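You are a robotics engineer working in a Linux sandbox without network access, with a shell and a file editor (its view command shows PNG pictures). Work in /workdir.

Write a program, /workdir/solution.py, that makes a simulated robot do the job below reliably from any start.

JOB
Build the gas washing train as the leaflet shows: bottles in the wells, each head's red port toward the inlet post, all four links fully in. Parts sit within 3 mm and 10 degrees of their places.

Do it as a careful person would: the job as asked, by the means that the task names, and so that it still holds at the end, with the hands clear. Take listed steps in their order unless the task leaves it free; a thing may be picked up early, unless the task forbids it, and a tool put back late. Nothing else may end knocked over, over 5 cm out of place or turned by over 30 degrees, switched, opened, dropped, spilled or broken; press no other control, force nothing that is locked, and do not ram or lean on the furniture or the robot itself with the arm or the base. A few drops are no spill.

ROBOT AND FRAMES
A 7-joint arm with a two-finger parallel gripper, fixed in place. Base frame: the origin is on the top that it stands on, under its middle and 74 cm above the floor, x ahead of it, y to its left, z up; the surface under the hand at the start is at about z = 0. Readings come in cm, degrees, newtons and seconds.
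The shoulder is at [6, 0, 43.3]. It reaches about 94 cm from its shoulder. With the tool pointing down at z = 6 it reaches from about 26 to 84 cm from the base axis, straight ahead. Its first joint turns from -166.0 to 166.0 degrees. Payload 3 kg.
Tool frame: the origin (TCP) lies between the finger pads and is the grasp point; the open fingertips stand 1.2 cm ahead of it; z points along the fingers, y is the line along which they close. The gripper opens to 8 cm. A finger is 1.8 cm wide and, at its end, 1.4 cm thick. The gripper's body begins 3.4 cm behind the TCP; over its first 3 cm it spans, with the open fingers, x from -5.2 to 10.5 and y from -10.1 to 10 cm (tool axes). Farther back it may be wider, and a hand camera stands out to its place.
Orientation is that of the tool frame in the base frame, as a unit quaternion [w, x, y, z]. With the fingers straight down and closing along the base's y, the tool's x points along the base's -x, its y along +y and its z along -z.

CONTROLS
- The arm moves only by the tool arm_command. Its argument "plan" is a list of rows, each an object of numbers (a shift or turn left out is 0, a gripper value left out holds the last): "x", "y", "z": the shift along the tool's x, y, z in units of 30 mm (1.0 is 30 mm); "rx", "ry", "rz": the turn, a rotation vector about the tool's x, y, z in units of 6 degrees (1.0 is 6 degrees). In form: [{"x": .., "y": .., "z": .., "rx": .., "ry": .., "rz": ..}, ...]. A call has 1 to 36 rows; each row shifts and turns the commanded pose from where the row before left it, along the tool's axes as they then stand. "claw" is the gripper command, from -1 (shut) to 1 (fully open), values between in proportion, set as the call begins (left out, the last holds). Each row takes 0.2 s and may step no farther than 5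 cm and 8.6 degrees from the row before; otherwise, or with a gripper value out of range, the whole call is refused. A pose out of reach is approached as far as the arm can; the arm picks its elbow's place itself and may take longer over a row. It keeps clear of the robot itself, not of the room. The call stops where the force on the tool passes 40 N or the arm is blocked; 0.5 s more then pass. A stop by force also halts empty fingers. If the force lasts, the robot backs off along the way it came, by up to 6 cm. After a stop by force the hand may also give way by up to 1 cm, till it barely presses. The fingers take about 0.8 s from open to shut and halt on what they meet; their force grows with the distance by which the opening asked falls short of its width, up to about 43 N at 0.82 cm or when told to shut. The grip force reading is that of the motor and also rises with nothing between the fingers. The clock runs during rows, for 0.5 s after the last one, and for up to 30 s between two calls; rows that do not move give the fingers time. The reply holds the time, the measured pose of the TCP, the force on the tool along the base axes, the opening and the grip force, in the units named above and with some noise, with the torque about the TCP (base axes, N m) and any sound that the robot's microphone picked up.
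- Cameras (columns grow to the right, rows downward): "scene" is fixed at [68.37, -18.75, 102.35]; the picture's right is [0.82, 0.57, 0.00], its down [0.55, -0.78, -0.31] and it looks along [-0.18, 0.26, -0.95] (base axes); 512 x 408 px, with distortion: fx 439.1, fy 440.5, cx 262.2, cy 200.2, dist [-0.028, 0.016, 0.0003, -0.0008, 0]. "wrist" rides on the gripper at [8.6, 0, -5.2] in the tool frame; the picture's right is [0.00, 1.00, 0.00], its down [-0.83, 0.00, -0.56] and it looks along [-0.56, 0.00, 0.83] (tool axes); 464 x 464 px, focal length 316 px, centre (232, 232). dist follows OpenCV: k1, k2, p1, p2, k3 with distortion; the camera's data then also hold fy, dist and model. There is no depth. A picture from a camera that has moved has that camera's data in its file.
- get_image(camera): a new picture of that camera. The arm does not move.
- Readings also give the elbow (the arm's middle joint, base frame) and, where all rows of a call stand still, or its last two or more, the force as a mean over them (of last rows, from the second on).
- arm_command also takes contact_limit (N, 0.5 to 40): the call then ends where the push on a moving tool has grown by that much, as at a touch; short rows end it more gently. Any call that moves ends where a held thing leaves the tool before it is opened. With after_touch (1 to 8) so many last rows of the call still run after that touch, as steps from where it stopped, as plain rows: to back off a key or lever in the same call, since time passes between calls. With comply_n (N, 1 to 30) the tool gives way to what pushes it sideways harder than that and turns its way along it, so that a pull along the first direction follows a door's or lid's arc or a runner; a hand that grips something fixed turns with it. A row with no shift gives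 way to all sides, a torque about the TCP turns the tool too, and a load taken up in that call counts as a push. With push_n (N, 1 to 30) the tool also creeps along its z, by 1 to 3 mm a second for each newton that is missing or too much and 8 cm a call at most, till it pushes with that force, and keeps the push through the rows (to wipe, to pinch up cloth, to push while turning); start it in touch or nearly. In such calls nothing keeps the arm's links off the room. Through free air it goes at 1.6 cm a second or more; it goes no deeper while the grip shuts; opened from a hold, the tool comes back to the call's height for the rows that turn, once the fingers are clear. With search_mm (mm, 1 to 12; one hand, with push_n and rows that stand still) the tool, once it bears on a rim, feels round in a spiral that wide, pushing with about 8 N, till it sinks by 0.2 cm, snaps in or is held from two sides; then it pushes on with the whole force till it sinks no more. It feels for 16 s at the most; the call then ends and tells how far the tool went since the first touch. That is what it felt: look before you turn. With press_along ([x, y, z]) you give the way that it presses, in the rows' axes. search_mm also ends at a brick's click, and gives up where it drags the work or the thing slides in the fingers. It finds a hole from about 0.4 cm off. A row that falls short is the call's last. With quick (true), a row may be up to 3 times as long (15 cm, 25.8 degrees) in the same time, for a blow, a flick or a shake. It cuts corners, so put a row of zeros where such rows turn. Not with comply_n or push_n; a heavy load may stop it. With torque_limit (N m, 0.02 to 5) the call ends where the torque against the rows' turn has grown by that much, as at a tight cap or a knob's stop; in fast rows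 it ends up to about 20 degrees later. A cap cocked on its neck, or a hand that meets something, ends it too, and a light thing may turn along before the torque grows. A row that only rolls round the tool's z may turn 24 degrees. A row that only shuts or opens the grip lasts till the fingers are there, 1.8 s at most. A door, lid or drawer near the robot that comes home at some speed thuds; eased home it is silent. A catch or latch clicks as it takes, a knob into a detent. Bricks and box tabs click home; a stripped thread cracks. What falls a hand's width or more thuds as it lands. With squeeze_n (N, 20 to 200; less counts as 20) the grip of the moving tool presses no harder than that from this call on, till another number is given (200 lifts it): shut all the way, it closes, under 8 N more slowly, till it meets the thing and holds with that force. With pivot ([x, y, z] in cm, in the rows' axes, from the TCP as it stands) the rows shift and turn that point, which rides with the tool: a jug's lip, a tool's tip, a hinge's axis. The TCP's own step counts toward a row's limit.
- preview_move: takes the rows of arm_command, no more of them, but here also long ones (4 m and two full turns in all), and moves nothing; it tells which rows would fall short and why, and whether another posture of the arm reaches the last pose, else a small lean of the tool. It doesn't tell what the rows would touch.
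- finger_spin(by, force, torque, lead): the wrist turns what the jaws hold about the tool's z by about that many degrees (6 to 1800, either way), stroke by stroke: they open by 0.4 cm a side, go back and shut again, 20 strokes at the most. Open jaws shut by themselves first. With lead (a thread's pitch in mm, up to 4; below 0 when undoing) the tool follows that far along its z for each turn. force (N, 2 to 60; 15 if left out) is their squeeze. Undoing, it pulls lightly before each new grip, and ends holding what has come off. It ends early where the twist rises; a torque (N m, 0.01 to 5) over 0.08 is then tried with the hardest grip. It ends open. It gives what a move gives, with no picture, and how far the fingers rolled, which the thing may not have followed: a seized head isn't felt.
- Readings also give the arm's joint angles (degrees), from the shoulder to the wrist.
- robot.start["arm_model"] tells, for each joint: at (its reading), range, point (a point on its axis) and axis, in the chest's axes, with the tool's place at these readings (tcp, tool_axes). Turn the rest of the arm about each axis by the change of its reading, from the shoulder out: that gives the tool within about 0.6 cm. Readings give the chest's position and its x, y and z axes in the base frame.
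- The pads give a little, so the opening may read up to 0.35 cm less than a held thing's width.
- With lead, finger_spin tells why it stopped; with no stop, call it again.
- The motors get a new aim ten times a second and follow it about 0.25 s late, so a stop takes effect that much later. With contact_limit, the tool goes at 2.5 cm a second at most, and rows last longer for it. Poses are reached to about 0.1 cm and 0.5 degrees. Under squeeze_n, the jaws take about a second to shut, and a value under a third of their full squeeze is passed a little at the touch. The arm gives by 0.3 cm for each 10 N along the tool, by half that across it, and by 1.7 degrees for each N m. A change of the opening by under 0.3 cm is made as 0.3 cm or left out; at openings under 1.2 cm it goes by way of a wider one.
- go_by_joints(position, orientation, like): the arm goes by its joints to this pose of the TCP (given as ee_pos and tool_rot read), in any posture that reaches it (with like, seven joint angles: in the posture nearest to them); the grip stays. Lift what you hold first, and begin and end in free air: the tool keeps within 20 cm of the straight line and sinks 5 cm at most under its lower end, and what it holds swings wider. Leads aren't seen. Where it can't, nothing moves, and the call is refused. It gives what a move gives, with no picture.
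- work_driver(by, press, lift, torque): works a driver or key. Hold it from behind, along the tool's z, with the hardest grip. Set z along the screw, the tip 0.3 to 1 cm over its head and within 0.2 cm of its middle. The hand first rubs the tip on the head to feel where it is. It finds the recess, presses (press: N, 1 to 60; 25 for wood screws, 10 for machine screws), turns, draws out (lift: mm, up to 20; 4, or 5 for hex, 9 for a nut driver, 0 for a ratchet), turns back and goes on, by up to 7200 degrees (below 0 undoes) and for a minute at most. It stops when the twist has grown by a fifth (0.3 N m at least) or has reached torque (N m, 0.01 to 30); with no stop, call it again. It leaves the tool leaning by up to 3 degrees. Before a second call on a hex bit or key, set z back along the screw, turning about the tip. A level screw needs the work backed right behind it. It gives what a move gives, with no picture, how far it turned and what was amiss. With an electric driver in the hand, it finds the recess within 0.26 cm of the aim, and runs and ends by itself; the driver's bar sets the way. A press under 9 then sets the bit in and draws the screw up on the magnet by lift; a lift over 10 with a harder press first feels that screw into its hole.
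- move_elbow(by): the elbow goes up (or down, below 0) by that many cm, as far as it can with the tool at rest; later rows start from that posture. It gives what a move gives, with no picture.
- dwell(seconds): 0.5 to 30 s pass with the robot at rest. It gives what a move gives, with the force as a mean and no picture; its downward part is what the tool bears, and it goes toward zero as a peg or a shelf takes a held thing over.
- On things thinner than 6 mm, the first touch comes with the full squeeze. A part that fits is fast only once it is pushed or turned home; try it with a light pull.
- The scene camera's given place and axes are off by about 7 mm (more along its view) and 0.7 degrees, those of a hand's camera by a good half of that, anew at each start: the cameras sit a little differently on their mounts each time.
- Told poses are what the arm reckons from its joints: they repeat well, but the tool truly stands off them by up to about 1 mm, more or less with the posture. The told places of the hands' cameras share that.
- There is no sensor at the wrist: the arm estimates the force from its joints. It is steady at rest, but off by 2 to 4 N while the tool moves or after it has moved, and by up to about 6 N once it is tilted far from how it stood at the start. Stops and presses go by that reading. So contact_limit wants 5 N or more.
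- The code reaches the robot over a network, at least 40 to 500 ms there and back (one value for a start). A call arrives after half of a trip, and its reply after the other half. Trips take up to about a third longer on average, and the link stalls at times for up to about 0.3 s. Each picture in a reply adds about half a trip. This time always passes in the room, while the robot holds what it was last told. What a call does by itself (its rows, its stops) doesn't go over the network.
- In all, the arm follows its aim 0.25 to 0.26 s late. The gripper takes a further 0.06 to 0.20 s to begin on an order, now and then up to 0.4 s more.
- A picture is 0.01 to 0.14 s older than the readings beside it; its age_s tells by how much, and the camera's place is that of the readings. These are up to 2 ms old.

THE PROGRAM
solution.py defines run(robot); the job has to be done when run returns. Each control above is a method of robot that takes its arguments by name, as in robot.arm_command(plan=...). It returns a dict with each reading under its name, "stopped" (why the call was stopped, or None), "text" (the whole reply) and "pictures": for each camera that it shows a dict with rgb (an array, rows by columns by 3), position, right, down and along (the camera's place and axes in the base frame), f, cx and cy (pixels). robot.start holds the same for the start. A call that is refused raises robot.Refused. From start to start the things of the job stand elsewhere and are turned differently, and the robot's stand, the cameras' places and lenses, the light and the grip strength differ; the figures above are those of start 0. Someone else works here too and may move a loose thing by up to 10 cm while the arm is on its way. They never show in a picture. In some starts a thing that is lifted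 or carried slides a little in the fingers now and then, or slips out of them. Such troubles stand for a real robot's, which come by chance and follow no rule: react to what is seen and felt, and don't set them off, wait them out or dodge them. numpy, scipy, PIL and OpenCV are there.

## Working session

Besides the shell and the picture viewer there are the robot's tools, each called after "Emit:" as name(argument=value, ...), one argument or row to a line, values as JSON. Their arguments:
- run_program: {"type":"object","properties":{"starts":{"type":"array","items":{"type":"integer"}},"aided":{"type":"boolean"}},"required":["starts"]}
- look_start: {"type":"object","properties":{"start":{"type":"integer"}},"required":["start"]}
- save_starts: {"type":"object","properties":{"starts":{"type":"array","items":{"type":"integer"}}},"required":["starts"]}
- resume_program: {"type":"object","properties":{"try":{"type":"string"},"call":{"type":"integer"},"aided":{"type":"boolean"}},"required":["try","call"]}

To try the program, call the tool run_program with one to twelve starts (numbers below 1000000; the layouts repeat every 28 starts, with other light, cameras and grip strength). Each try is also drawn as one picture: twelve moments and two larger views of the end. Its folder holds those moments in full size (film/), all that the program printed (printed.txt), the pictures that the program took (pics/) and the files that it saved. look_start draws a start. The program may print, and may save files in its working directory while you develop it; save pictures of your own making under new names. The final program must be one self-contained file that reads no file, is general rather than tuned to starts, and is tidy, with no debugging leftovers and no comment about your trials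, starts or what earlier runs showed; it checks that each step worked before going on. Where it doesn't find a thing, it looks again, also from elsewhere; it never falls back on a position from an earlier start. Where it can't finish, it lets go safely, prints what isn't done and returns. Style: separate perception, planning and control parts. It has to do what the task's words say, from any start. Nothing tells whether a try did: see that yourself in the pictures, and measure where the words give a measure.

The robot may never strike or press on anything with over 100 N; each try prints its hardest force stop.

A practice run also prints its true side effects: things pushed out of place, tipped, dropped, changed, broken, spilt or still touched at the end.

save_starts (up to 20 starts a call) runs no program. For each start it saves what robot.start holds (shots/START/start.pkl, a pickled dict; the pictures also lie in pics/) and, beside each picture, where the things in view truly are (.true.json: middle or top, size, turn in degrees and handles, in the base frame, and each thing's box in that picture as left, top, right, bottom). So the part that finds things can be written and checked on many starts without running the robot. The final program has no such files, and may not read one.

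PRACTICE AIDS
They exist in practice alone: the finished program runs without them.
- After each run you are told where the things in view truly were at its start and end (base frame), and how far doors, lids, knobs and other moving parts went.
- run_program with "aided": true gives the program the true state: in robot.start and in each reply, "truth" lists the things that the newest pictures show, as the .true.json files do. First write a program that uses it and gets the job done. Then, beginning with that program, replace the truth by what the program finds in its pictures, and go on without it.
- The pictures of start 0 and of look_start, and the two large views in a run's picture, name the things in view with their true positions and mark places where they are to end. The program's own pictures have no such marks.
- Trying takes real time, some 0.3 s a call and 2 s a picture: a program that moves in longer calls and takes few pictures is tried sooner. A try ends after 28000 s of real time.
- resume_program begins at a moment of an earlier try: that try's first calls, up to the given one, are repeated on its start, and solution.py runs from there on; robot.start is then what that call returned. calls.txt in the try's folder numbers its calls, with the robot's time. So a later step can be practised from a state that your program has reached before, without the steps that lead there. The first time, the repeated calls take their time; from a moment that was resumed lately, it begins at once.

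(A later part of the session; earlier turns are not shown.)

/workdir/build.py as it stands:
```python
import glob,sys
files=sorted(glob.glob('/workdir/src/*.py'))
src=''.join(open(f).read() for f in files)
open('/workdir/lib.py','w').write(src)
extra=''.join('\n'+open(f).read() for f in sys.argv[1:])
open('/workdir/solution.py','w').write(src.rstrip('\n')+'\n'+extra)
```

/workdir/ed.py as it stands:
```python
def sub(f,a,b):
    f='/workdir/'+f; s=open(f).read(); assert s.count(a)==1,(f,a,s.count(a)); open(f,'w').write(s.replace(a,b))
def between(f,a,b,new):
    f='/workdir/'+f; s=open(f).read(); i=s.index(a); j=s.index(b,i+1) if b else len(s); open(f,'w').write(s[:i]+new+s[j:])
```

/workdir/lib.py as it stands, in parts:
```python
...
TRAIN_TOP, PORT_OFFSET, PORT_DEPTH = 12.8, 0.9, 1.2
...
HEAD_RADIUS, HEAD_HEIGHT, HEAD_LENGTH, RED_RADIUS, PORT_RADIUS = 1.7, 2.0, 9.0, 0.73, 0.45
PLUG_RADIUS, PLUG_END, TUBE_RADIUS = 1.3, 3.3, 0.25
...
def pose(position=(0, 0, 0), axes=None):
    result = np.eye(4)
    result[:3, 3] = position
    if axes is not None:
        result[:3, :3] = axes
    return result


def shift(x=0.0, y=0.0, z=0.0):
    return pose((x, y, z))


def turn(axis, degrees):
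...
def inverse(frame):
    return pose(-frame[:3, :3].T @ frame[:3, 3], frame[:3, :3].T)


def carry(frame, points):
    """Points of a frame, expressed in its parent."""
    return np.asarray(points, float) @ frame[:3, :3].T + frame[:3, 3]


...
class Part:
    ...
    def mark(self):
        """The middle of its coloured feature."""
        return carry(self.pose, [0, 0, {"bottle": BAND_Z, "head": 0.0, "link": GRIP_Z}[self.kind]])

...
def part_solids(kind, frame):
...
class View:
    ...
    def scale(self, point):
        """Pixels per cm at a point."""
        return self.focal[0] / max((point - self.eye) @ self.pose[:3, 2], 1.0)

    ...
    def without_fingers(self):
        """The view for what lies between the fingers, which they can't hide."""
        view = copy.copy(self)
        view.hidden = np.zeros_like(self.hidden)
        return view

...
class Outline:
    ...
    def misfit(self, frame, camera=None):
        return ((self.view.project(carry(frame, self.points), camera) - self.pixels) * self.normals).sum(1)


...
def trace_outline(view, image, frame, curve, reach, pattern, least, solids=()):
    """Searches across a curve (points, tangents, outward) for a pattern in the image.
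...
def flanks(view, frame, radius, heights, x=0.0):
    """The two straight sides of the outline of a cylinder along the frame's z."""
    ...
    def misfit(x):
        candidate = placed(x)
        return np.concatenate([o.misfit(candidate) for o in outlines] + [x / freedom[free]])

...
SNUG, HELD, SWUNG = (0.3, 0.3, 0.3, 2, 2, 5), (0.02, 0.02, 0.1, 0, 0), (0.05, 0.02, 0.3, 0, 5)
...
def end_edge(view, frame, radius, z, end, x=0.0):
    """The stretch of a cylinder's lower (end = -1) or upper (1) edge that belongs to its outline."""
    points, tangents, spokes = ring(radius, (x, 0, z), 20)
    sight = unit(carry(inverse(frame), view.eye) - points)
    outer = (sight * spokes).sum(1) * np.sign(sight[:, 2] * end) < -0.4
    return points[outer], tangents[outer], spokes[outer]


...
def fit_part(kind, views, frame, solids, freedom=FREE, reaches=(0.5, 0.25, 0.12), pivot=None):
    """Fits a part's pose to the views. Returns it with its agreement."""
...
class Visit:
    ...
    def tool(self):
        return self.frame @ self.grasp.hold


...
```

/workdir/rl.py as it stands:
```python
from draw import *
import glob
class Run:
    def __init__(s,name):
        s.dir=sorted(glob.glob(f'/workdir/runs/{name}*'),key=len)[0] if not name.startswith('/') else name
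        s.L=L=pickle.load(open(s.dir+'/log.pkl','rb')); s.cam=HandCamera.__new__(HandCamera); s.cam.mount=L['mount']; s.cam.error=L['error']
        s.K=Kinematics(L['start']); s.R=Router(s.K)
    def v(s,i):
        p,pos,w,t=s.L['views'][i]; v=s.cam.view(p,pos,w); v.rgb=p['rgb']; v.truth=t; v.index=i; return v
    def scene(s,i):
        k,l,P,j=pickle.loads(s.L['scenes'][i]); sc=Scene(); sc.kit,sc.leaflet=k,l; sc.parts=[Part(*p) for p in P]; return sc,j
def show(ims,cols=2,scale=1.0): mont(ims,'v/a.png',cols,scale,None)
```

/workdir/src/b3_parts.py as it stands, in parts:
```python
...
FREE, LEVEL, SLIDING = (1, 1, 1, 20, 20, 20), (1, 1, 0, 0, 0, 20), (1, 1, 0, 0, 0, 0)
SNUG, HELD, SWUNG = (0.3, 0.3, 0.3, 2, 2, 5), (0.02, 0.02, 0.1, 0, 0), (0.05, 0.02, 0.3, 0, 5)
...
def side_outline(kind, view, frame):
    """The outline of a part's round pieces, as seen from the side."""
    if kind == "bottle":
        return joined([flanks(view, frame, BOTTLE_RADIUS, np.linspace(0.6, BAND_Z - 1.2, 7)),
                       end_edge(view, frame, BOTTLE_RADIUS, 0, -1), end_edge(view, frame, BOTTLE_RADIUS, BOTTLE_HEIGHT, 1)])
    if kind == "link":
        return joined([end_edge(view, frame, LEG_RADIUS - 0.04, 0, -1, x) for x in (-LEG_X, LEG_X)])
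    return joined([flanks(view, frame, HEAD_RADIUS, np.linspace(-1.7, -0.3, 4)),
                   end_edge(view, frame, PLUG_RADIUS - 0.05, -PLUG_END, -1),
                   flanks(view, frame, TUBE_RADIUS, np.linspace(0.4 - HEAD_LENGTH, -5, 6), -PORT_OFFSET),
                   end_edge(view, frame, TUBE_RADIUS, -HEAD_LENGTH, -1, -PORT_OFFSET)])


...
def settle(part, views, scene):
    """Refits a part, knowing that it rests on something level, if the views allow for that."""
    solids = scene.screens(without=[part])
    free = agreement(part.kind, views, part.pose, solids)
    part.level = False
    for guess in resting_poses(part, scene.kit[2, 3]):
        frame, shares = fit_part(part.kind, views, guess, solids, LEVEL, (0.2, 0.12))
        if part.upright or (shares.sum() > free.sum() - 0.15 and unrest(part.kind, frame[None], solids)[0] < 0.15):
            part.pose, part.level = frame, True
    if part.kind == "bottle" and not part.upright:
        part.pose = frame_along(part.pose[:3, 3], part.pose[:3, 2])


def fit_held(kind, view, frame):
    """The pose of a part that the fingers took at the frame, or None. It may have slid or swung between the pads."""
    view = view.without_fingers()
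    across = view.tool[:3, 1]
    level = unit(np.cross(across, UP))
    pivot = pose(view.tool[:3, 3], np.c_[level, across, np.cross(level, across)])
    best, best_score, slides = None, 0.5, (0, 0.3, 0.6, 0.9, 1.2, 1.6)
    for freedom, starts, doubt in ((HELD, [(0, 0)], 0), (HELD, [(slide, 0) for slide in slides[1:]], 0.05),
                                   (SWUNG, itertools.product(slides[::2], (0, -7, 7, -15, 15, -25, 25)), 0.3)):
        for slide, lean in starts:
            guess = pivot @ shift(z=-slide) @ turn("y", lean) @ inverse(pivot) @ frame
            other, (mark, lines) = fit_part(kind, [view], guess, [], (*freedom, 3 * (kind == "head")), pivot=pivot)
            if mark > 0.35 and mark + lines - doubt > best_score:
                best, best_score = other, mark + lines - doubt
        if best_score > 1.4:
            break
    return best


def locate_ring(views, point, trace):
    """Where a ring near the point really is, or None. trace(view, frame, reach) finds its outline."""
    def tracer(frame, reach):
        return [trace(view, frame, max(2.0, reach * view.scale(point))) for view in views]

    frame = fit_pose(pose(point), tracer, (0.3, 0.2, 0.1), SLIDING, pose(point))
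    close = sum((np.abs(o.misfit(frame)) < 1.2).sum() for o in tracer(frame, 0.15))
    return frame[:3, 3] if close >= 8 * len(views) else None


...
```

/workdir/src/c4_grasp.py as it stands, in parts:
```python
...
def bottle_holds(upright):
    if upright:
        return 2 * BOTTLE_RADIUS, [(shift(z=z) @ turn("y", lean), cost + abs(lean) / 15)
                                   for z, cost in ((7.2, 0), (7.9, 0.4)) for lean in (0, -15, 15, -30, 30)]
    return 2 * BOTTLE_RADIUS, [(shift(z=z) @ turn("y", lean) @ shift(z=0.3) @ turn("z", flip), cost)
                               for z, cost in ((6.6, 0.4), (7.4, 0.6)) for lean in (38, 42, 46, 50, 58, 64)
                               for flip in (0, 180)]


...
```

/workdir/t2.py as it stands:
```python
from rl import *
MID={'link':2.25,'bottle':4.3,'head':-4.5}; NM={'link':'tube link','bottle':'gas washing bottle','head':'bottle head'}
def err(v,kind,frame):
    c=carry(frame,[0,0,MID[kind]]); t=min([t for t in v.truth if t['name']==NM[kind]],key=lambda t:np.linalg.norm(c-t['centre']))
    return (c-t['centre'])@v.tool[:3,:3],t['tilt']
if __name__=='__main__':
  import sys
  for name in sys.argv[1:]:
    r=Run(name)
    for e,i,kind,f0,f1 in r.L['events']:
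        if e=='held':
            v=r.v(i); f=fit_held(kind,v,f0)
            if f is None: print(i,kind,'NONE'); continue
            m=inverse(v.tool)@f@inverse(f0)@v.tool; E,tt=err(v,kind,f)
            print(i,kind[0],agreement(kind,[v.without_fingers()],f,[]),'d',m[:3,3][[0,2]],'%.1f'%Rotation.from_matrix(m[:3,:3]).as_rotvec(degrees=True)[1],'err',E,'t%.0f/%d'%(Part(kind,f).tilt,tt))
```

```bash
cd /workdir && export OMP_NUM_THREADS=1 && cat > t26.py <<'E'
from t2 import *
import sys,os
names=[os.path.basename(d) for p in ('015','019') for d in sorted(glob.glob(f'runs/{p}*'))]
A={k:[] for k in ('flank','plug','tube','tip','red','port','rim')}
for name in names:
    r=Run(name)
    for e,i,kind,f0,f1 in r.L['events']:
        if e=='held' and kind=='head' and Part(kind,f0).tilt<1 and name!='019_start14':
            v=r.v(i).without_fingers(); f=fit_part(kind,[v],f0,[],(*HELD,3),pivot=pose(v.tool[:3,3]))[0]; sol=part_solids(kind,f)[:1]
            for k,c in dict(flank=flanks(v,f,HEAD_RADIUS,np.linspace(-1.7,-0.3,4)),plug=end_edge(v,f,PLUG_RADIUS-0.05,-PLUG_END,-1),tube=flanks(v,f,TUBE_RADIUS,np.linspace(0.4-HEAD_LENGTH,-5,6),-PORT_OFFSET),tip=end_edge(v,f,TUBE_RADIUS,-HEAD_LENGTH,-1,-PORT_OFFSET)).items():
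                o=trace_outline(v,v.light,f,c,7,'step',0.02,sol)
                if len(o.points): A[k].append(np.median(-o.misfit(f)/np.array([v.scale(p) for p in carry(f,o.points)])) if k not in('flank','tube') else np.mean(-o.misfit(f)/np.array([v.scale(p) for p in carry(f,o.points)])))
for k,a in A.items():
    if a: print(k,len(a),np.percentile(a,[20,50,80]))
E
python3 t26.py
```

```text
flank 96 [-0.05 -0.02 -0.  ]
plug 96 [-0.17 -0.16 -0.15]
tube 96 [-0.1  -0.03 -0.  ]
tip 96 [-0.21 -0.17  0.04]
```

```bash
cd /workdir && export OMP_NUM_THREADS=1 && python3 - <<'E'
from ed import *
sub('src/b3_parts.py','''                   end_edge(view, frame, PLUG_RADIUS - 0.05, -PLUG_END, -1),
                   flanks(view, frame, TUBE_RADIUS, np.linspace(0.4 - HEAD_LENGTH, -5, 6), -PORT_OFFSET),
                   end_edge(view, frame, TUBE_RADIUS, -HEAD_LENGTH, -1, -PORT_OFFSET)])''','''                   end_edge(view, frame, PLUG_RADIUS - 0.15, 0.1 - PLUG_END, -1),
                   flanks(view, frame, TUBE_RADIUS - 0.06, np.linspace(0.4 - HEAD_LENGTH, -5, 6), -PORT_OFFSET)])''')
between('src/b3_parts.py','    best, best_score, slides = None','def locate_ring','''    best, best_score, slides = None, 0.4, (0, 0.3, 0.6, 0.9, 1.2, 1.6)
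    for freedom, starts, doubt, enough in (
            (HELD, [(0, 0)], 0.0, 0.85), (HELD, [(slide, 0) for slide in slides[1:]], 0.03, 0.62),
            (SWUNG, itertools.product(slides[::2], (0, -7, 7, -15, 15, -25, 25)), 0.15, 0)):
        for slide, lean in starts:
            guess = pivot @ shift(z=-slide) @ turn("y", lean) @ inverse(pivot) @ frame
            other, (mark, lines) = fit_part(kind, [view], guess, [], (*freedom, 3 * (kind == "head")), pivot=pivot)
            if mark + 0.3 * lines - doubt > best_score:
                best, best_score = other, mark + 0.3 * lines - doubt
        if best_score > enough:
            break
    return best


''')
E
python3 build.py dev.py; (timeout 560 python3 t24.py 019,018 "[(0,0),(0.45,0),(1.0,0),(0.3,12)]" v > o1.txt 2>&1 & timeout 560 python3 t24.py 015 "[(0,0),(0.45,0),(1.0,0),(0,-20)]" > o2.txt 2>&1; wait); awk '/^0.3 12/{print;exit} /^1.0 0/{print; s=1; next} !s{print}' o1.txt; cat o2.txt
```

```text
136
0 0 2s bottle n49 med[0.07 0.04 0.19] bad 0 | bottleL n3 med[0.05 0.03 0.22] bad 0 | head n36 med[0.09 0.05 0.21] bad 0 | link n41 med[0.08 0.04 0.23] bad 0 | linkL n7 med[0.06 0.06 0.17] bad 0
   019_start5 96 linkL [-0.09 -0.01  0.31] t0.2 [0.85 0.  ] [0.35 0.  ]
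   019_start7 112 linkL [-0.03  0.07  0.42] t0.2 [0.83 0.  ] [0.62 0.  ]
   018_start0 129 linkL [ 0.04 -0.04  0.31] t0.2 [0.74 0.  ] [0.5 0. ]
0.45 0 5s bottle n49 med[0.07 0.05 0.19] bad 0 | bottleL n3 med[0.05 0.04 0.22] bad 0 | head n36 med[0.08 0.05 0.21] bad 0 | link n41 med[0.09 0.04 0.23] bad 0 | linkL n7 med[0.07 0.17 0.17] bad 3
   019_start5 96 linkL [-0.09 -0.01  0.25] t0.2 [0.85 0.  ] [0.35 0.  ]
   019_start7 112 linkL [-0.03  0.07  0.39] t0.2 [0.83 0.  ] [0.62 0.  ]
   018_start0 129 linkL [ 0.04 -0.04  0.29] t0.2 [0.74 0.  ] [0.5 0. ]
1.0 0 7s bottle n49 med[0.07 0.04 0.19] bad 0 | bottleL n3 med[0.05 0.03 0.22] bad 0 | head n36 med[0.08 0.05 0.21] bad 0 | link n41 med[0.09 0.04 0.23] bad 0 | linkL n7 med[0.07 0.14 0.17] bad 3
0.3 12 21s bottle n49 med[0.1  0.06 0.56] bad 18 | bottleL n3 med[0.29 0.08 1.99] bad 2 | head n36 med[0.09 0.05 1.84] bad 6 | link n41 med[ 0.72  0.19 11.94] bad 39 | linkL n7 med[0.24 0.13 3.65] bad 6
121
0 0 2s bottle n51 med[0.08 0.03 0.23] bad 0 | bottleL n2 med[0.09 0.02 0.23] bad 0 | head n28 med[0.08 0.02 0.22] bad 0 | link n40 med[0.1  0.04 0.27] bad 1
0.45 0 4s bottle n51 med[0.08 0.04 0.23] bad 0 | bottleL n2 med[0.1  0.06 0.23] bad 0 | head n28 med[0.08 0.03 0.22] bad 0 | link n40 med[0.1  0.05 0.27] bad 1
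1.0 0 6s bottle n51 med[0.08 0.03 0.23] bad 0 | bottleL n2 med[0.1  0.06 0.23] bad 0 | head n28 med[0.08 0.02 0.22] bad 0 | link n40 med[0.1  0.04 0.27] bad 1
0 -20 21s bottle n51 med[0.09 0.03 0.31] bad 0 | bottleL n2 med[0.14 0.03 1.32] bad 0 | head n28 med[0.12 0.03 1.25] bad 0 | link n40 med[ 1.16  0.09 19.91] bad 31
```

```bash
cd /workdir && export OMP_NUM_THREADS=1 && python3 - <<'E'
from ed import *
sub('src/b3_parts.py','''        frame, shares = fit_part(part.kind, views, guess, solids, LEVEL, (0.2, 0.12))
        if part.upright''','''        frame, shares = fit_part(part.kind, views, guess, solids, (1, 1, 0.1, 0, 0, 20), (0.2, 0.12))
        frame[2, 3] = guess[2, 3]
        if part.upright''')
sub('src/c4_grasp.py','''@ turn("z", flip), cost)
        for lean in (38, 40, 50''','''@ turn("z", flip), cost + (lean > 45))
        for lean in (38, 40, 50''')
E
python3 build.py dev.py; ./lg.sh 019_start10 1 60 | grep -n "link" | head -30; cat > t27.py <<'E'
from rl import *
import sys
r=Run(sys.argv[1]); sc,j=r.scene(int(sys.argv[2])); V=[r.v(i) for i in range(int(sys.argv[3]),int(sys.argv[4]))]
for p in sc.parts:
    if not p.upright:
        print(p.level,p.tilt,p.mark[2]-sc.kit[2,3]); settle(p,V,sc); print(' ->',p.level,p.tilt,p.mark[2]-sc.kit[2,3])
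E
```

```text
11: 504.9 #213 MOVE 8 link (-3.09 9.20 1.00 t0.0 y113.6) SEAT (8.40 0.00 11.60 t0.0 y-0.0)  w1.3 lean 0/0 cost 0.3 0.3 cpu 0
12: 535.9 #232 MOVE 9 link (7.21 -17.64 1.64 t90.0 y47.2) PARK (-26.80 6.00 1.64 t90.0 y-90.0) PINCH w0.6 lean 1/1 cost 2.6 1.9 cpu 34
14: 629.0 #262 MOVE 10 link (-26.71 6.04 1.78 t91.4 y89.7) PARK (-29.80 6.00 1.64 t90.0 y90.0) PINCH w1.8 lean 13/13 cost 2.3 1.2 cpu 30
16: 718.9 #291 MOVE 11 link (-29.83 6.09 1.64 t90.0 y-90.4) PARK (-18.00 -14.50 1.00 t0.0 y-0.0)  w4.4 lean 32/58 cost 0.7 3.4 cpu 24
17: 783.5 #313 TROUBLE a link is not where it should be
19: 804.2 #325 MOVE 12 link (6.71 -5.69 1.00 t0.0 y166.0) PARK (-18.00 6.00 1.00 t0.0 y-60.0) PINCH w0.6 lean 25/25 cost 3.7 1.8 cpu 34
21: 889.5 #353 MOVE 13 link (-18.67 5.88 1.00 t0.0 y-81.5) SEAT (2.80 0.00 11.60 t0.0 y-0.0)  w1.3 lean 0/0 cost 0.6 0.2 cpu 0
22: 927.6 #376 MOVE 14 link (0.41 -5.89 1.00 t0.0 y15.9) PARK (-18.00 9.00 1.00 t0.0 y150.0) PINCH w4.4 lean 20/20 cost 2.2 1.2 cpu 20
24:1003.2 #403 MOVE 15 link (-18.17 8.87 1.00 t0.0 y157.3) SEAT (-2.80 0.00 11.60 t0.0 y180.0)  w1.3 lean 0/0 cost 0.5 0.2 cpu 0
25:1037.8 #425 MOVE 16 link (-17.96 -18.84 4.53 t178.6 y2.2) PARK (-21.50 -12.20 1.64 t90.0 y-0.0) PINCH w0.6 lean 65/24 cost 4.7 2.4 cpu 15
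27:1111.4 #454 MOVE 17 link (-21.50 -12.15 1.71 t89.8 y1.1) PARK (-22.65 -9.01 1.64 t90.0 y30.0) PINCH w1.8 lean 3/2 cost 1.7 1.3 cpu 10
29:1177.1 #485 MOVE 18 link (-22.62 -8.99 1.81 t92.3 y29.0) PARK (-26.49 -9.85 1.64 t90.0 y60.0) PINCH w1.8 lean 2/1 cost 1.8 1.3 cpu 10
31:1255.6 #519 MOVE 19 link (-26.42 -9.95 1.64 t90.0 y-120.6) PARK (-18.00 6.00 1.00 t0.0 y180.0)  w4.4 lean 50/40 cost 1.0 2.3 cpu 3
32:1301.7 #542 MOVE 20 link (-17.96 6.02 1.00 t0.0 y-178.2) SEAT (-8.40 0.00 11.60 t0.0 y180.0)  w1.3 lean 0/0 cost 0.8 0.1 cpu 0
```

```bash
cd /workdir && export OMP_NUM_THREADS=1 && grep STOCK runs/019_start10/dev.txt; python3 t27.py 019_start10 10 69 72;  python3 t27.py 019_start10 18 $(grep STOCK runs/019_start10/dev.txt | awk '$1>1170 && $1<1180{print $4-3,$4}'); python3 t27.py 019_start10 17 $(grep STOCK runs/019_start10/dev.txt | awk '$1>1100 && $1<1120{print $4-3,$4}')
```

```text
  63.3 #35 STOCK 16 views; missing []
 629.0 #262 STOCK 68 views; missing []
 718.9 #291 STOCK 75 views; missing []
 804.2 #325 STOCK 86 views; missing []
 889.5 #353 STOCK 93 views; missing []
1003.2 #403 STOCK 105 views; missing []
1111.4 #454 STOCK 117 views; missing []
1177.1 #485 STOCK 124 views; missing []
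1255.6 #519 STOCK 131 views; missing []
False 91.3844866074307 1.6915582158549436
 -> True 90.0 1.64
False 92.25528143042841 1.667180674646402
 -> True 90.0 1.64
False 89.80264916412673 1.718682530549246
 -> True 90.0 1.64
```

Emit:
run_program(
  starts=[28,30,31,32,37,39,40,43,44,45,46,47],
  aided=true,
)

```text
start 28: the program ran to its end; ended at 690 s after 385 calls; force stops 0; side effects: none; picture: runs/020_start28/film.png
truly, at the start (base frame, cm): gas washing bottle middle [36.7, 12.9, 5.3], turned 18.0 degrees; bottle head middle [83.0, 1.4, 6.9], turned 25.0 degrees; tube link middle [77.1, 6.3, 3.3], turned 107.0 degrees; gas washing bottle middle [44.9, 20.5, 5.3], turned -136.0 degrees; bottle head middle [83.0, 7.6, 6.9], turned -40.0 degrees; tube link middle [56.0, 1.2, 3.3], turned 0.0 degrees; gas washing bottle middle [29.1, -3.2, 5.3], turned 91.0 degrees; bottle head middle [83.0, 13.8, 6.9], turned 15.0 degrees; tube link middle [64.5, 4.8, 3.3], turned 85.0 degrees; gas washing bottle middle [32.8, 5.2, 5.3], turned 0.0 degrees; bottle head middle [83.0, 20.0, 6.9], turned -20.0 degrees; tube link middle [52.2, 25.7, 1.2], turned -145.0 degrees; bottle block middle [59.0, 13.7, 6.9], turned 0.0 degrees; gas train kit board middle [59.5, 10.7, 4.7], turned 0.0 degrees
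truly, at the end (base frame, cm): gas washing bottle middle [53.9, 13.7, 6.5], turned 54.0 degrees; bottle head middle [54.0, 13.7, 8.3], turned 0.0 degrees; tube link middle [68.0, 13.7, 13.9], turned 2.0 degrees; gas washing bottle middle [59.5, 13.7, 6.5], turned -149.0 degrees; bottle head middle [65.1, 13.6, 8.3], turned 0.0 degrees; tube link middle [56.9, 13.8, 13.9], turned 1.0 degrees; gas washing bottle middle [70.8, 13.7, 6.5], turned 10.0 degrees; bottle head middle [70.8, 13.8, 8.3], turned 0.0 degrees; tube link middle [62.3, 13.7, 13.9], turned 177.0 degrees; gas washing bottle middle [65.1, 13.7, 6.5], turned -108.0 degrees; bottle head middle [59.6, 13.8, 8.3], turned 0.0 degrees; tube link middle [51.1, 13.7, 13.9], turned -179.0 degrees; bottle block middle [59.0, 13.7, 6.9], turned 0.0 degrees; gas train kit board middle [59.5, 10.7, 4.7], turned 0.0 degrees; gas train leaflet middle [63.9, 40.7, 13.3], turned 10.0 degrees
The gas washing train is built.

start 30: the program ran to its end; ended at 745 s after 397 calls; force stops 0; side effects: none; picture: runs/020_start30/film.png
truly, at the start (base frame, cm): gas washing bottle middle [35.1, -3.6, 5.3], turned -139.0 degrees; bottle head middle [78.0, -3.6, 6.9], turned 25.0 degrees; tube link middle [50.1, -6.5, 3.3], turned -180.0 degrees; gas washing bottle middle [26.2, -8.2, 5.3], turned 99.0 degrees; bottle head middle [78.0, 2.6, 6.9], turned -40.0 degrees; tube link middle [61.3, 1.4, 3.3], turned -172.0 degrees; gas washing bottle middle [28.2, 17.8, 5.3], turned -156.0 degrees; bottle head middle [78.0, 8.8, 6.9], turned 15.0 degrees; tube link middle [52.1, 0.5, 3.3], turned -146.0 degrees; gas washing bottle middle [27.8, 0.2, 5.3], turned 0.0 degrees; bottle head middle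 [78.0, 15.0, 6.9], turned -20.0 degrees; tube link middle [85.2, -4.8, 1.7], turned -9.0 degrees; gas train kit board middle [54.5, 5.7, 4.7], turned 0.0 degrees; bottle block middle [54.0, 8.7, 6.9], turned 0.0 degrees
truly, at the end (base frame, cm): gas washing bottle middle [65.8, 8.7, 6.5], turned -144.0 degrees; bottle head middle [49.0, 8.6, 8.3], turned 0.0 degrees; tube link middle [51.8, 8.7, 13.9], turned -178.0 degrees; gas washing bottle middle [48.9, 8.6, 6.5], turned 16.0 degrees; bottle head middle [60.1, 8.7, 8.3], turned -1.0 degrees; tube link middle [62.9, 8.7, 13.9], turned -179.0 degrees; gas washing bottle middle [60.2, 8.7, 6.5], turned 51.0 degrees; bottle head middle [65.8, 8.7, 8.3], turned 0.0 degrees; tube link middle [57.3, 8.7, 13.9], turned 179.0 degrees; gas washing bottle middle [54.5, 8.7, 6.5], turned -60.0 degrees; bottle head middle [54.6, 8.7, 8.3], turned 0.0 degrees; tube link middle [46.2, 8.7, 13.9], turned 0.0 degrees; bottle block middle [54.0, 8.7, 6.9], turned 0.0 degrees; gas train kit board middle [54.5, 5.7, 4.7], turned 0.0 degrees; gas train leaflet middle [45.5, 37.1, 13.3], turned -10.0 degrees
The gas washing train is built.

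start 31: the program ran to its end; ended at 425 s after 315 calls; force stops 0; side effects: none; picture: runs/020_start31/film.png
truly, at the start (base frame, cm): gas washing bottle middle [40.6, -8.9, 5.3], turned -144.0 degrees; bottle head middle [59.7, -57.7, 6.9], turned -20.0 degrees; tube link middle [33.5, -27.3, 3.3], turned -135.0 degrees; gas washing bottle middle [32.8, -17.3, 5.3], turned -140.0 degrees; bottle head middle [64.1, -53.3, 6.9], turned -85.0 degrees; tube link middle [40.4, -38.7, 3.3], turned -45.0 degrees; gas washing bottle middle [21.4, -23.4, 5.3], turned 23.0 degrees; bottle head middle [68.4, -48.9, 6.9], turned -30.0 degrees; tube link middle [52.7, -44.5, 3.3], turned 6.0 degrees; gas washing bottle middle [26.9, -19.5, 5.3], turned -45.0 degrees; bottle head middle [72.8, -44.5, 6.9], turned -65.0 degrees; tube link middle [59.5, -27.3, 3.3], turned 58.0 degrees; bottle block middle [51.4, -32.0, 6.9], turned -45.0 degrees; gas train kit board middle [49.6, -34.5, 4.7], turned -45.0 degrees
truly, at the end (base frame, cm): gas washing bottle middle [55.8, -36.4, 6.5], turned -152.0 degrees; bottle head middle [47.8, -28.4, 8.3], turned -45.0 degrees; tube link middle [49.9, -30.4, 13.9], turned -46.0 degrees; gas washing bottle middle [47.9, -28.4, 6.5], turned -126.0 degrees; bottle head middle [55.8, -36.4, 8.3], turned -44.0 degrees; tube link middle [45.9, -26.5, 13.9], turned -44.0 degrees; gas washing bottle middle [59.7, -40.3, 6.5], turned -77.0 degrees; bottle head middle [59.8, -40.4, 8.3], turned -45.0 degrees; tube link middle [53.8, -34.5, 13.9], turned -46.0 degrees; gas washing bottle middle [51.8, -32.4, 6.5], turned -129.0 degrees; bottle head middle [51.8, -32.4, 8.3], turned -44.0 degrees; tube link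 middle [57.7, -38.3, 13.9], turned 136.0 degrees; bottle block middle [51.4, -32.0, 6.9], turned -45.0 degrees; gas train kit board middle [49.6, -34.5, 4.7], turned -45.0 degrees; gas train leaflet middle [75.2, -14.7, 13.3], turned -62.0 degrees
The gas washing train is built.

start 32: the program ran to its end; ended at 945 s after 505 calls; force stops 0; side effects: none; picture: runs/020_start32/film.png
truly, at the start (base frame, cm): gas washing bottle middle [35.2, 12.5, 5.3], turned 106.0 degrees; bottle head middle [83.0, -3.6, 6.9], turned 25.0 degrees; tube link middle [43.3, -5.5, 3.3], turned -135.0 degrees; gas washing bottle middle [40.7, 19.6, 5.3], turned -70.0 degrees; bottle head middle [83.0, 2.6, 6.9], turned -40.0 degrees; tube link middle [59.4, 1.4, 3.3], turned -154.0 degrees; gas washing bottle middle [41.0, 12.9, 5.3], turned 107.0 degrees; bottle head middle [83.0, 8.8, 6.9], turned 15.0 degrees; tube link middle [66.9, -0.4, 3.3], turned -126.0 degrees; gas washing bottle middle [32.8, 0.2, 5.3], turned 0.0 degrees; bottle head middle [83.0, 15.0, 6.9], turned -20.0 degrees; tube link middle [67.8, 19.2, 3.3], turned -157.0 degrees; bottle block middle [59.0, 8.7, 6.9], turned 0.0 degrees; gas train kit board middle [59.5, 5.7, 4.7], turned 0.0 degrees
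truly, at the end (base frame, cm): gas washing bottle middle [53.9, 8.7, 6.5], turned 67.0 degrees; bottle head middle [53.9, 8.7, 8.3], turned 1.0 degrees; tube link middle [56.8, 8.7, 13.9], turned 0.0 degrees; gas washing bottle middle [70.8, 8.7, 6.5], turned -80.0 degrees; bottle head middle [65.2, 8.7, 8.3], turned 0.0 degrees; tube link middle [42.7, 2.9, 1.7], turned -90.0 degrees; gas washing bottle middle [59.5, 8.7, 6.5], turned 127.0 degrees; bottle head middle [70.8, 8.7, 8.3], turned 0.0 degrees; tube link middle [68.0, 8.7, 13.9], turned 0.0 degrees; gas washing bottle middle [65.2, 8.7, 6.5], turned -95.0 degrees; bottle head middle [59.6, 8.7, 8.3], turned 1.0 degrees; tube link middle [62.3, 8.7, 13.9], turned 180.0 degrees; bottle block middle [59.0, 8.7, 6.9], turned 0.0 degrees; gas train kit board middle [59.5, 5.7, 4.7], turned 0.0 degrees; gas train leaflet middle [61.9, 38.3, 13.3], turned -4.0 degrees
the link is not in the fingers; looking again
something is in the way at the spare place; looking again
the link is not in the fingers; looking again
the link is not in the fingers; looking again
a link is not where it should be; looking again
the link is not in the fingers; looking again
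Not done: link 1

start 37: the program ran to its end; ended at 678 s after 419 calls; force stops 0; side effects: none; picture: runs/020_start37/film.png
truly, at the start (base frame, cm): gas washing bottle middle [20.3, 49.3, 5.3], turned -16.0 degrees; bottle head middle [57.7, 59.7, 6.9], turned 70.0 degrees; tube link middle [41.0, 34.5, 1.2], turned 162.0 degrees; gas washing bottle middle [11.9, 38.5, 5.3], turned -76.0 degrees; bottle head middle [53.3, 64.1, 6.9], turned 5.0 degrees; tube link middle [35.1, 43.4, 3.3], turned 139.0 degrees; gas washing bottle middle [45.7, 41.6, 5.3], turned 113.0 degrees; bottle head middle [48.9, 68.5, 6.9], turned 60.0 degrees; tube link middle [46.1, 47.9, 3.3], turned -60.0 degrees; gas washing bottle middle [19.5, 26.9, 5.3], turned 45.0 degrees; bottle head middle [44.5, 72.9, 6.9], turned 25.0 degrees; tube link middle [27.2, 23.3, 1.7], turned 142.0 degrees; gas train kit board middle [34.5, 49.6, 4.7], turned 45.0 degrees; bottle block middle [32.0, 51.4, 6.9], turned 45.0 degrees
truly, at the end (base frame, cm): gas washing bottle middle [32.4, 51.8, 6.5], turned 6.0 degrees; bottle head middle [28.4, 47.8, 8.3], turned 46.0 degrees; tube link middle [26.4, 45.8, 13.9], turned -134.0 degrees; gas washing bottle middle [28.4, 47.8, 6.5], turned -61.0 degrees; bottle head middle [36.3, 55.8, 8.3], turned 45.0 degrees; tube link middle [38.4, 57.8, 13.9], turned 44.0 degrees; gas washing bottle middle [40.3, 59.7, 6.5], turned 154.0 degrees; bottle head middle [40.3, 59.7, 8.3], turned 45.0 degrees; tube link middle [34.3, 53.8, 13.9], turned -134.0 degrees; gas washing bottle middle [36.3, 55.8, 6.5], turned 50.0 degrees; bottle head middle [32.4, 51.8, 8.3], turned 46.0 degrees; tube link middle [30.4, 49.9,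 13.9], turned 45.0 degrees; bottle block middle [32.0, 51.4, 6.9], turned 45.0 degrees; gas train kit board middle [34.5, 49.6, 4.7], turned 45.0 degrees; gas train leaflet middle [8.3, 67.8, 13.3], turned 37.0 degrees
a bottle is not where it should be; looking again
a bottle is not where it should be; looking again
The gas washing train is built.

start 39: the program ran to its end; ended at 792 s after 472 calls; force stops 0; side effects: none; picture: runs/020_start39/film.png
truly, at the start (base frame, cm): gas washing bottle middle [21.6, 48.9, 2.4], turned 155.0 degrees; bottle head middle [64.8, 52.6, 6.9], turned 70.0 degrees; tube link middle [34.2, 20.0, 3.3], turned -30.0 degrees; gas washing bottle middle [37.0, 32.7, 5.3], turned 18.0 degrees; bottle head middle [60.4, 57.0, 6.9], turned 5.0 degrees; tube link middle [45.8, 33.3, 3.3], turned 45.0 degrees; gas washing bottle middle [28.6, 55.6, 3.0], turned 62.0 degrees; bottle head middle [56.0, 61.4, 6.9], turned 60.0 degrees; tube link middle [51.1, 46.4, 3.3], turned -36.0 degrees; gas washing bottle middle [26.6, 19.8, 5.3], turned 45.0 degrees; bottle head middle [51.6, 65.8, 6.9], turned 25.0 degrees; tube link middle [50.0, 30.2, 1.7], turned -130.0 degrees; bottle block middle [39.1, 44.3, 6.9], turned 45.0 degrees; gas train kit board middle [41.6, 42.6, 4.7], turned 45.0 degrees; gas train leaflet middle [21.1, 65.9, 13.3], turned 39.0 degrees
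truly, at the end (base frame, cm): bottle head middle [35.5, 40.8, 8.3], turned 44.0 degrees; tube link middle [37.6, 42.8, 13.9], turned 46.0 degrees; tube link middle [41.5, 46.8, 13.9], turned 44.0 degrees; gas washing bottle middle [39.5, 44.8, 6.5], turned 90.0 degrees; gas washing bottle middle [35.5, 40.8, 6.5], turned 34.0 degrees; bottle head middle [39.5, 44.8, 8.3], turned 45.0 degrees; tube link middle [50.1, 30.2, 1.7], turned -130.0 degrees; gas train kit board middle [41.6, 42.6, 4.7], turned 45.0 degrees; bottle block middle [39.1, 44.4, 6.9], turned 45.0 degrees; gas train leaflet middle [21.1, 66.1, 13.3], turned 39.0 degrees
the bottle is not in the fingers; looking again
the fingers met something above the link; looking again
the fingers met something above the link; looking again
the fingers met something above the link; looking again
the fingers met something above the link; looking again
the fingers met something above the link; looking again
Not done: link 1

start 40: the program ran to its end; ended at 434 s after 303 calls; force stops 0; side effects: none; picture: runs/020_start40/film.png
truly, at the start (base frame, cm): gas washing bottle middle [41.2, 19.4, 5.3], turned 149.0 degrees; bottle head middle [83.0, 1.4, 6.9], turned 25.0 degrees; tube link middle [41.7, -2.4, 3.3], turned 28.0 degrees; gas washing bottle middle [41.8, 7.6, 5.3], turned 172.0 degrees; bottle head middle [83.0, 7.6, 6.9], turned -40.0 degrees; tube link middle [56.0, 1.2, 3.3], turned 0.0 degrees; gas washing bottle middle [53.4, 21.4, 5.3], turned 170.0 degrees; bottle head middle [83.0, 13.8, 6.9], turned 15.0 degrees; tube link middle [50.4, 6.4, 3.3], turned 74.0 degrees; gas washing bottle middle [32.8, 5.2, 5.3], turned 0.0 degrees; bottle head middle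 [83.0, 20.0, 6.9], turned -20.0 degrees; tube link middle [68.5, -2.3, 3.3], turned -155.0 degrees; gas train leaflet middle [65.1, 40.3, 13.3], turned -6.0 degrees; bottle block middle [59.0, 13.7, 6.9], turned 0.0 degrees; gas train kit board middle [59.5, 10.7, 4.7], turned 0.0 degrees
truly, at the end (base frame, cm): gas washing bottle middle [53.9, 13.7, 6.5], turned -151.0 degrees; bottle head middle [54.0, 13.6, 8.3], turned 0.0 degrees; tube link middle [51.2, 13.6, 13.9], turned -1.0 degrees; gas washing bottle middle [59.5, 13.7, 6.5], turned -144.0 degrees; bottle head middle [65.2, 13.7, 8.3], turned -1.0 degrees; tube link middle [62.4, 13.6, 13.9], turned 1.0 degrees; gas washing bottle middle [65.2, 13.7, 6.5], turned 134.0 degrees; bottle head middle [70.8, 13.7, 8.3], turned 0.0 degrees; tube link middle [68.0, 13.7, 13.9], turned 1.0 degrees; gas washing bottle middle [70.8, 13.7, 6.5], turned -106.0 degrees; bottle head middle [59.6, 13.6, 8.3], turned -1.0 degrees; tube link middle [56.8, 13.6, 13.9], turned -180.0 degrees; bottle block middle [59.0, 13.7, 6.9], turned 0.0 degrees; gas train kit board middle [59.5, 10.7, 4.7], turned 0.0 degrees; gas train leaflet middle [65.1, 40.3, 13.3], turned -6.0 degrees
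the head is not in the fingers; looking again
The gas washing train is built.

start 43: the program ran to its end; ended at 798 s after 441 calls; force stops 0; side effects: none; picture: runs/020_start43/film.png
truly, at the start (base frame, cm): gas washing bottle middle [46.6, 55.6, 5.3], turned -163.0 degrees; bottle head middle [57.7, 59.7, 6.9], turned 70.0 degrees; tube link middle [28.8, 21.0, 0.9], turned 61.0 degrees; gas washing bottle middle [23.1, 56.3, 5.3], turned 121.0 degrees; bottle head middle [53.3, 64.1, 6.9], turned 5.0 degrees; tube link middle [39.0, 48.4, 3.3], turned -86.0 degrees; gas washing bottle middle [18.3, 53.2, 5.3], turned -166.0 degrees; bottle head middle [48.9, 68.4, 6.9], turned 60.0 degrees; tube link middle [34.5, 40.6, 3.3], turned 45.0 degrees; gas washing bottle middle [19.5, 26.9, 5.3], turned 45.0 degrees; bottle head middle [44.5, 72.8, 6.9], turned 25.0 degrees; tube link middle [28.6, 61.9, 1.7], turned 133.0 degrees; gas train leaflet middle [8.3, 68.6, 13.3], turned 51.0 degrees; bottle block middle [32.0, 51.4, 6.9], turned 45.0 degrees; gas train kit board middle [34.5, 49.6, 4.7], turned 45.0 degrees
truly, at the end (base frame, cm): gas washing bottle middle [32.4, 51.8, 6.5], turned -166.0 degrees; bottle head middle [28.4, 47.8, 8.3], turned 45.0 degrees; tube link middle [30.4, 49.8, 13.9], turned -134.0 degrees; gas washing bottle middle [36.4, 55.8, 6.5], turned 142.0 degrees; bottle head middle [36.3, 55.8, 8.3], turned 44.0 degrees; tube link middle [38.3, 57.7, 13.9], turned -136.0 degrees; gas washing bottle middle [40.3, 59.7, 6.5], turned -157.0 degrees; bottle head middle [40.4, 59.7, 8.3], turned 46.0 degrees; tube link middle [34.4, 53.8, 13.9], turned 46.0 degrees; gas washing bottle middle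 [28.4, 47.7, 6.5], turned 91.0 degrees; bottle head middle [32.4, 51.8, 8.3], turned 45.0 degrees; tube link middle [26.4, 45.8, 13.9], turned -135.0 degrees; bottle block middle [32.0, 51.4, 6.9], turned 45.0 degrees; gas train kit board middle [34.5, 49.6, 4.7], turned 45.0 degrees; gas train leaflet middle [8.3, 68.6, 13.3], turned 51.0 degrees
a bottle is not where it should be; looking again
The gas washing train is built.

start 44: the program ran to its end; ended at 652 s after 334 calls; force stops 0; side effects: none; picture: runs/020_start44/film.png
truly, at the start (base frame, cm): gas washing bottle middle [72.7, -3.1, 5.3], turned -112.0 degrees; bottle head middle [83.0, -8.6, 6.9], turned 25.0 degrees; tube link middle [36.5, -9.6, 3.3], turned -142.0 degrees; gas washing bottle middle [56.4, 11.2, 5.3], turned 99.0 degrees; bottle head middle [83.0, -2.4, 6.9], turned -40.0 degrees; tube link middle [50.4, -6.7, 3.3], turned -179.0 degrees; gas washing bottle middle [46.6, -11.7, 5.3], turned -17.0 degrees; bottle head middle [83.0, 3.8, 6.9], turned 15.0 degrees; tube link middle [61.6, -4.4, 3.3], turned 48.0 degrees; gas washing bottle middle [32.8, -4.8, 5.3], turned 0.0 degrees; bottle head middle [83.0, 10.0, 6.9], turned -20.0 degrees; tube link middle [66.4, 12.8, 3.3], turned -49.0 degrees; bottle block middle [59.0, 3.7, 6.9], turned 0.0 degrees; gas train kit board middle [59.5, 0.7, 4.7], turned 0.0 degrees; gas train leaflet middle [63.7, 29.8, 13.3], turned 5.0 degrees
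truly, at the end (base frame, cm): gas washing bottle middle [59.6, 3.7, 6.5], turned -105.0 degrees; bottle head middle [53.9, 3.6, 8.3], turned 1.0 degrees; tube link middle [56.7, 3.6, 13.9], turned 180.0 degrees; gas washing bottle middle [65.2, 3.6, 6.5], turned 76.0 degrees; bottle head middle [65.2, 3.6, 8.3], turned 1.0 degrees; tube link middle [51.1, 3.6, 13.9], turned 179.0 degrees; gas washing bottle middle [53.9, 3.7, 6.5], turned -4.0 degrees; bottle head middle [70.8, 3.6, 8.3], turned 2.0 degrees; tube link middle [68.0, 3.6, 13.9], turned -1.0 degrees; gas washing bottle middle [70.7, 3.6, 6.5], turned -99.0 degrees; bottle head middle [59.6, 3.6, 8.3], turned 1.0 degrees; tube link middle [62.4, 3.6, 13.9], turned 0.0 degrees; bottle block middle [59.0, 3.7, 6.9], turned 0.0 degrees; gas train kit board middle [59.5, 0.7, 4.7], turned 0.0 degrees; gas train leaflet middle [63.7, 29.8, 13.3], turned 5.0 degrees
The gas washing train is built.

start 45: the program ran to its end; ended at 1059 s after 514 calls; force stops 0; side effects: none; picture: runs/020_start45/film.png
truly, at the start (base frame, cm): gas washing bottle middle [61.5, -2.8, 5.3], turned -2.0 degrees; bottle head middle [83.0, 1.4, 6.9], turned 25.0 degrees; tube link middle [43.1, -2.4, 1.7], turned -131.0 degrees; gas washing bottle middle [54.1, 24.8, 5.3], turned -132.0 degrees; bottle head middle [83.0, 7.6, 6.9], turned -40.0 degrees; tube link middle [54.0, 7.0, 3.3], turned -5.0 degrees; gas washing bottle middle [24.0, 18.6, 1.6], turned -91.0 degrees; bottle head middle [83.0, 13.8, 6.9], turned 15.0 degrees; tube link middle [61.7, 5.6, 3.3], turned -27.0 degrees; gas washing bottle middle [32.8, 5.2, 5.3], turned 0.0 degrees; bottle head middle [83.0, 20.0, 6.9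], turned -20.0 degrees; tube link middle [88.6, -9.2, 0.7], turned 101.0 degrees; gas train kit board middle [59.5, 10.7, 4.7], turned 0.0 degrees; bottle block middle [59.0, 13.7, 6.9], turned 0.0 degrees
truly, at the end (base frame, cm): gas washing bottle middle [53.9, 13.6, 6.5], turned 22.0 degrees; bottle head middle [53.9, 13.6, 8.3], turned 0.0 degrees; tube link middle [56.8, 13.6, 13.9], turned 1.0 degrees; gas washing bottle middle [70.7, 13.7, 6.5], turned -152.0 degrees; bottle head middle [65.2, 13.7, 8.3], turned 0.0 degrees; tube link middle [68.0, 13.7, 13.9], turned 1.0 degrees; gas washing bottle middle [59.6, 13.7, 6.5], turned -169.0 degrees; bottle head middle [70.8, 13.7, 8.3], turned -1.0 degrees; tube link middle [62.5, 13.7, 13.9], turned 0.0 degrees; gas washing bottle middle [65.2, 13.7, 6.5], turned -98.0 degrees; bottle head middle [59.6, 13.7, 8.3], turned 1.0 degrees; tube link middle [51.1, 13.6, 13.9], turned 179.0 degrees; bottle block middle [59.0, 13.7, 6.9], turned 0.0 degrees; gas train kit board middle [59.5, 10.7, 4.7], turned 0.0 degrees; gas train leaflet middle [58.0, 42.3, 13.3], turned -6.0 degrees
the fingers met something above the bottle; looking again
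The gas washing train is built.

start 46: the program ran to its end; ended at 900 s after 398 calls; force stops 0; side effects: none; picture: runs/020_start46/film.png
truly, at the start (base frame, cm): gas washing bottle middle [64.2, 20.3, 5.3], turned 108.0 degrees; bottle head middle [78.0, 1.4, 6.9], turned 25.0 degrees; tube link middle [40.3, -0.1, 3.3], turned 171.0 degrees; gas washing bottle middle [29.0, -0.7, 5.3], turned -72.0 degrees; bottle head middle [78.0, 7.6, 6.9], turned -40.0 degrees; tube link middle [48.8, 1.1, 3.3], turned 116.0 degrees; gas washing bottle middle [32.5, 29.4, 2.1], turned -33.0 degrees; bottle head middle [78.0, 13.8, 6.9], turned 15.0 degrees; tube link middle [56.4, 6.3, 3.3], turned 167.0 degrees; bottle head middle [78.0, 20.0, 6.9], turned -20.0 degrees; tube link middle [72.9, 19.4, 3.3], turned -102.0 degrees; bottle block middle [54.0, 13.7, 6.9], turned 0.0 degrees; gas train kit board middle [54.5, 10.7, 4.7], turned 0.0 degrees
truly, at the end (base frame, cm): gas washing bottle middle [54.6, 13.7, 6.5], turned 76.0 degrees; bottle head middle [48.9, 13.7, 8.3], turned 1.0 degrees; tube link middle [57.3, 13.6, 13.9], turned -180.0 degrees; gas washing bottle middle [48.9, 13.7, 6.5], turned 177.0 degrees; bottle head middle [60.2, 13.6, 8.3], turned 0.0 degrees; tube link middle [63.0, 13.7, 13.9], turned -178.0 degrees; gas washing bottle middle [60.1, 13.7, 6.5], turned 0.0 degrees; bottle head middle [65.8, 13.7, 8.3], turned 0.0 degrees; tube link middle [46.2, 13.7, 13.9], turned 1.0 degrees; gas washing bottle middle [65.8, 13.7, 6.5], turned -89.0 degrees; bottle head middle [54.6, 13.6, 8.3], turned 0.0 degrees; tube link middle [51.7, 13.6, 13.9], turned 178.0 degrees; bottle block middle [54.0, 13.7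, 6.9], turned 0.0 degrees; gas train kit board middle [54.5, 10.7, 4.7], turned 0.0 degrees; gas train leaflet middle [49.9, 41.7, 13.3], turned -5.0 degrees
the link is not in the fingers; looking again
The gas washing train is built.

start 47: the program ran to its end; ended at 427 s after 312 calls; force stops 0; side effects: none; picture: runs/020_start47/film.png
truly, at the start (base frame, cm): gas washing bottle middle [35.4, 23.8, 5.3], turned -108.0 degrees; bottle head middle [61.2, 56.1, 6.9], turned 70.0 degrees; tube link middle [17.5, 36.7, 3.3], turned -116.0 degrees; gas washing bottle middle [31.5, 32.0, 5.3], turned 139.0 degrees; bottle head middle [56.9, 60.5, 6.9], turned 5.0 degrees; tube link middle [45.9, 49.4, 3.3], turned 40.0 degrees; gas washing bottle middle [32.6, 55.9, 5.3], turned 156.0 degrees; bottle head middle [52.5, 64.9, 6.9], turned 60.0 degrees; tube link middle [44.0, 44.3, 3.3], turned 117.0 degrees; gas washing bottle middle [23.1, 23.3, 5.3], turned 45.0 degrees; bottle head middle [48.1, 69.3, 6.9], turned 25.0 degrees; tube link middle [38.4, 60.7, 3.3], turned -103.0 degrees
truly, at the end (base frame, cm): gas washing bottle middle [43.9, 56.2, 6.5], turned -15.0 degrees; bottle head middle [32.0, 44.3, 8.3], turned 46.0 degrees; tube link middle [41.9, 54.1, 13.9], turned -135.0 degrees; gas washing bottle middle [35.9, 48.3, 6.5], turned 160.0 degrees; bottle head middle [40.0, 52.1, 8.3], turned 45.0 degrees; tube link middle [30.0, 42.3, 13.9], turned 45.0 degrees; gas washing bottle middle [31.9, 44.3, 6.5], turned -170.0 degrees; bottle head middle [43.9, 56.2, 8.3], turned 46.0 degrees; tube link middle [34.0, 46.3, 13.9], turned 45.0 degrees; gas washing bottle middle [39.9, 52.2, 6.5], turned -53.0 degrees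; bottle head middle [36.0, 48.3, 8.3], turned 46.0 degrees; tube link middle [37.9, 50.2, 13.9], turned -136.0 degrees; bottle block middle [35.6, 47.9, 6.9], turned 45.0 degrees; gas train kit board middle [38.0, 46.1, 4.7], turned 45.0 degrees; gas train leaflet middle [15.1, 69.2, 13.3], turned 35.0 degrees
The gas washing train is built.
```

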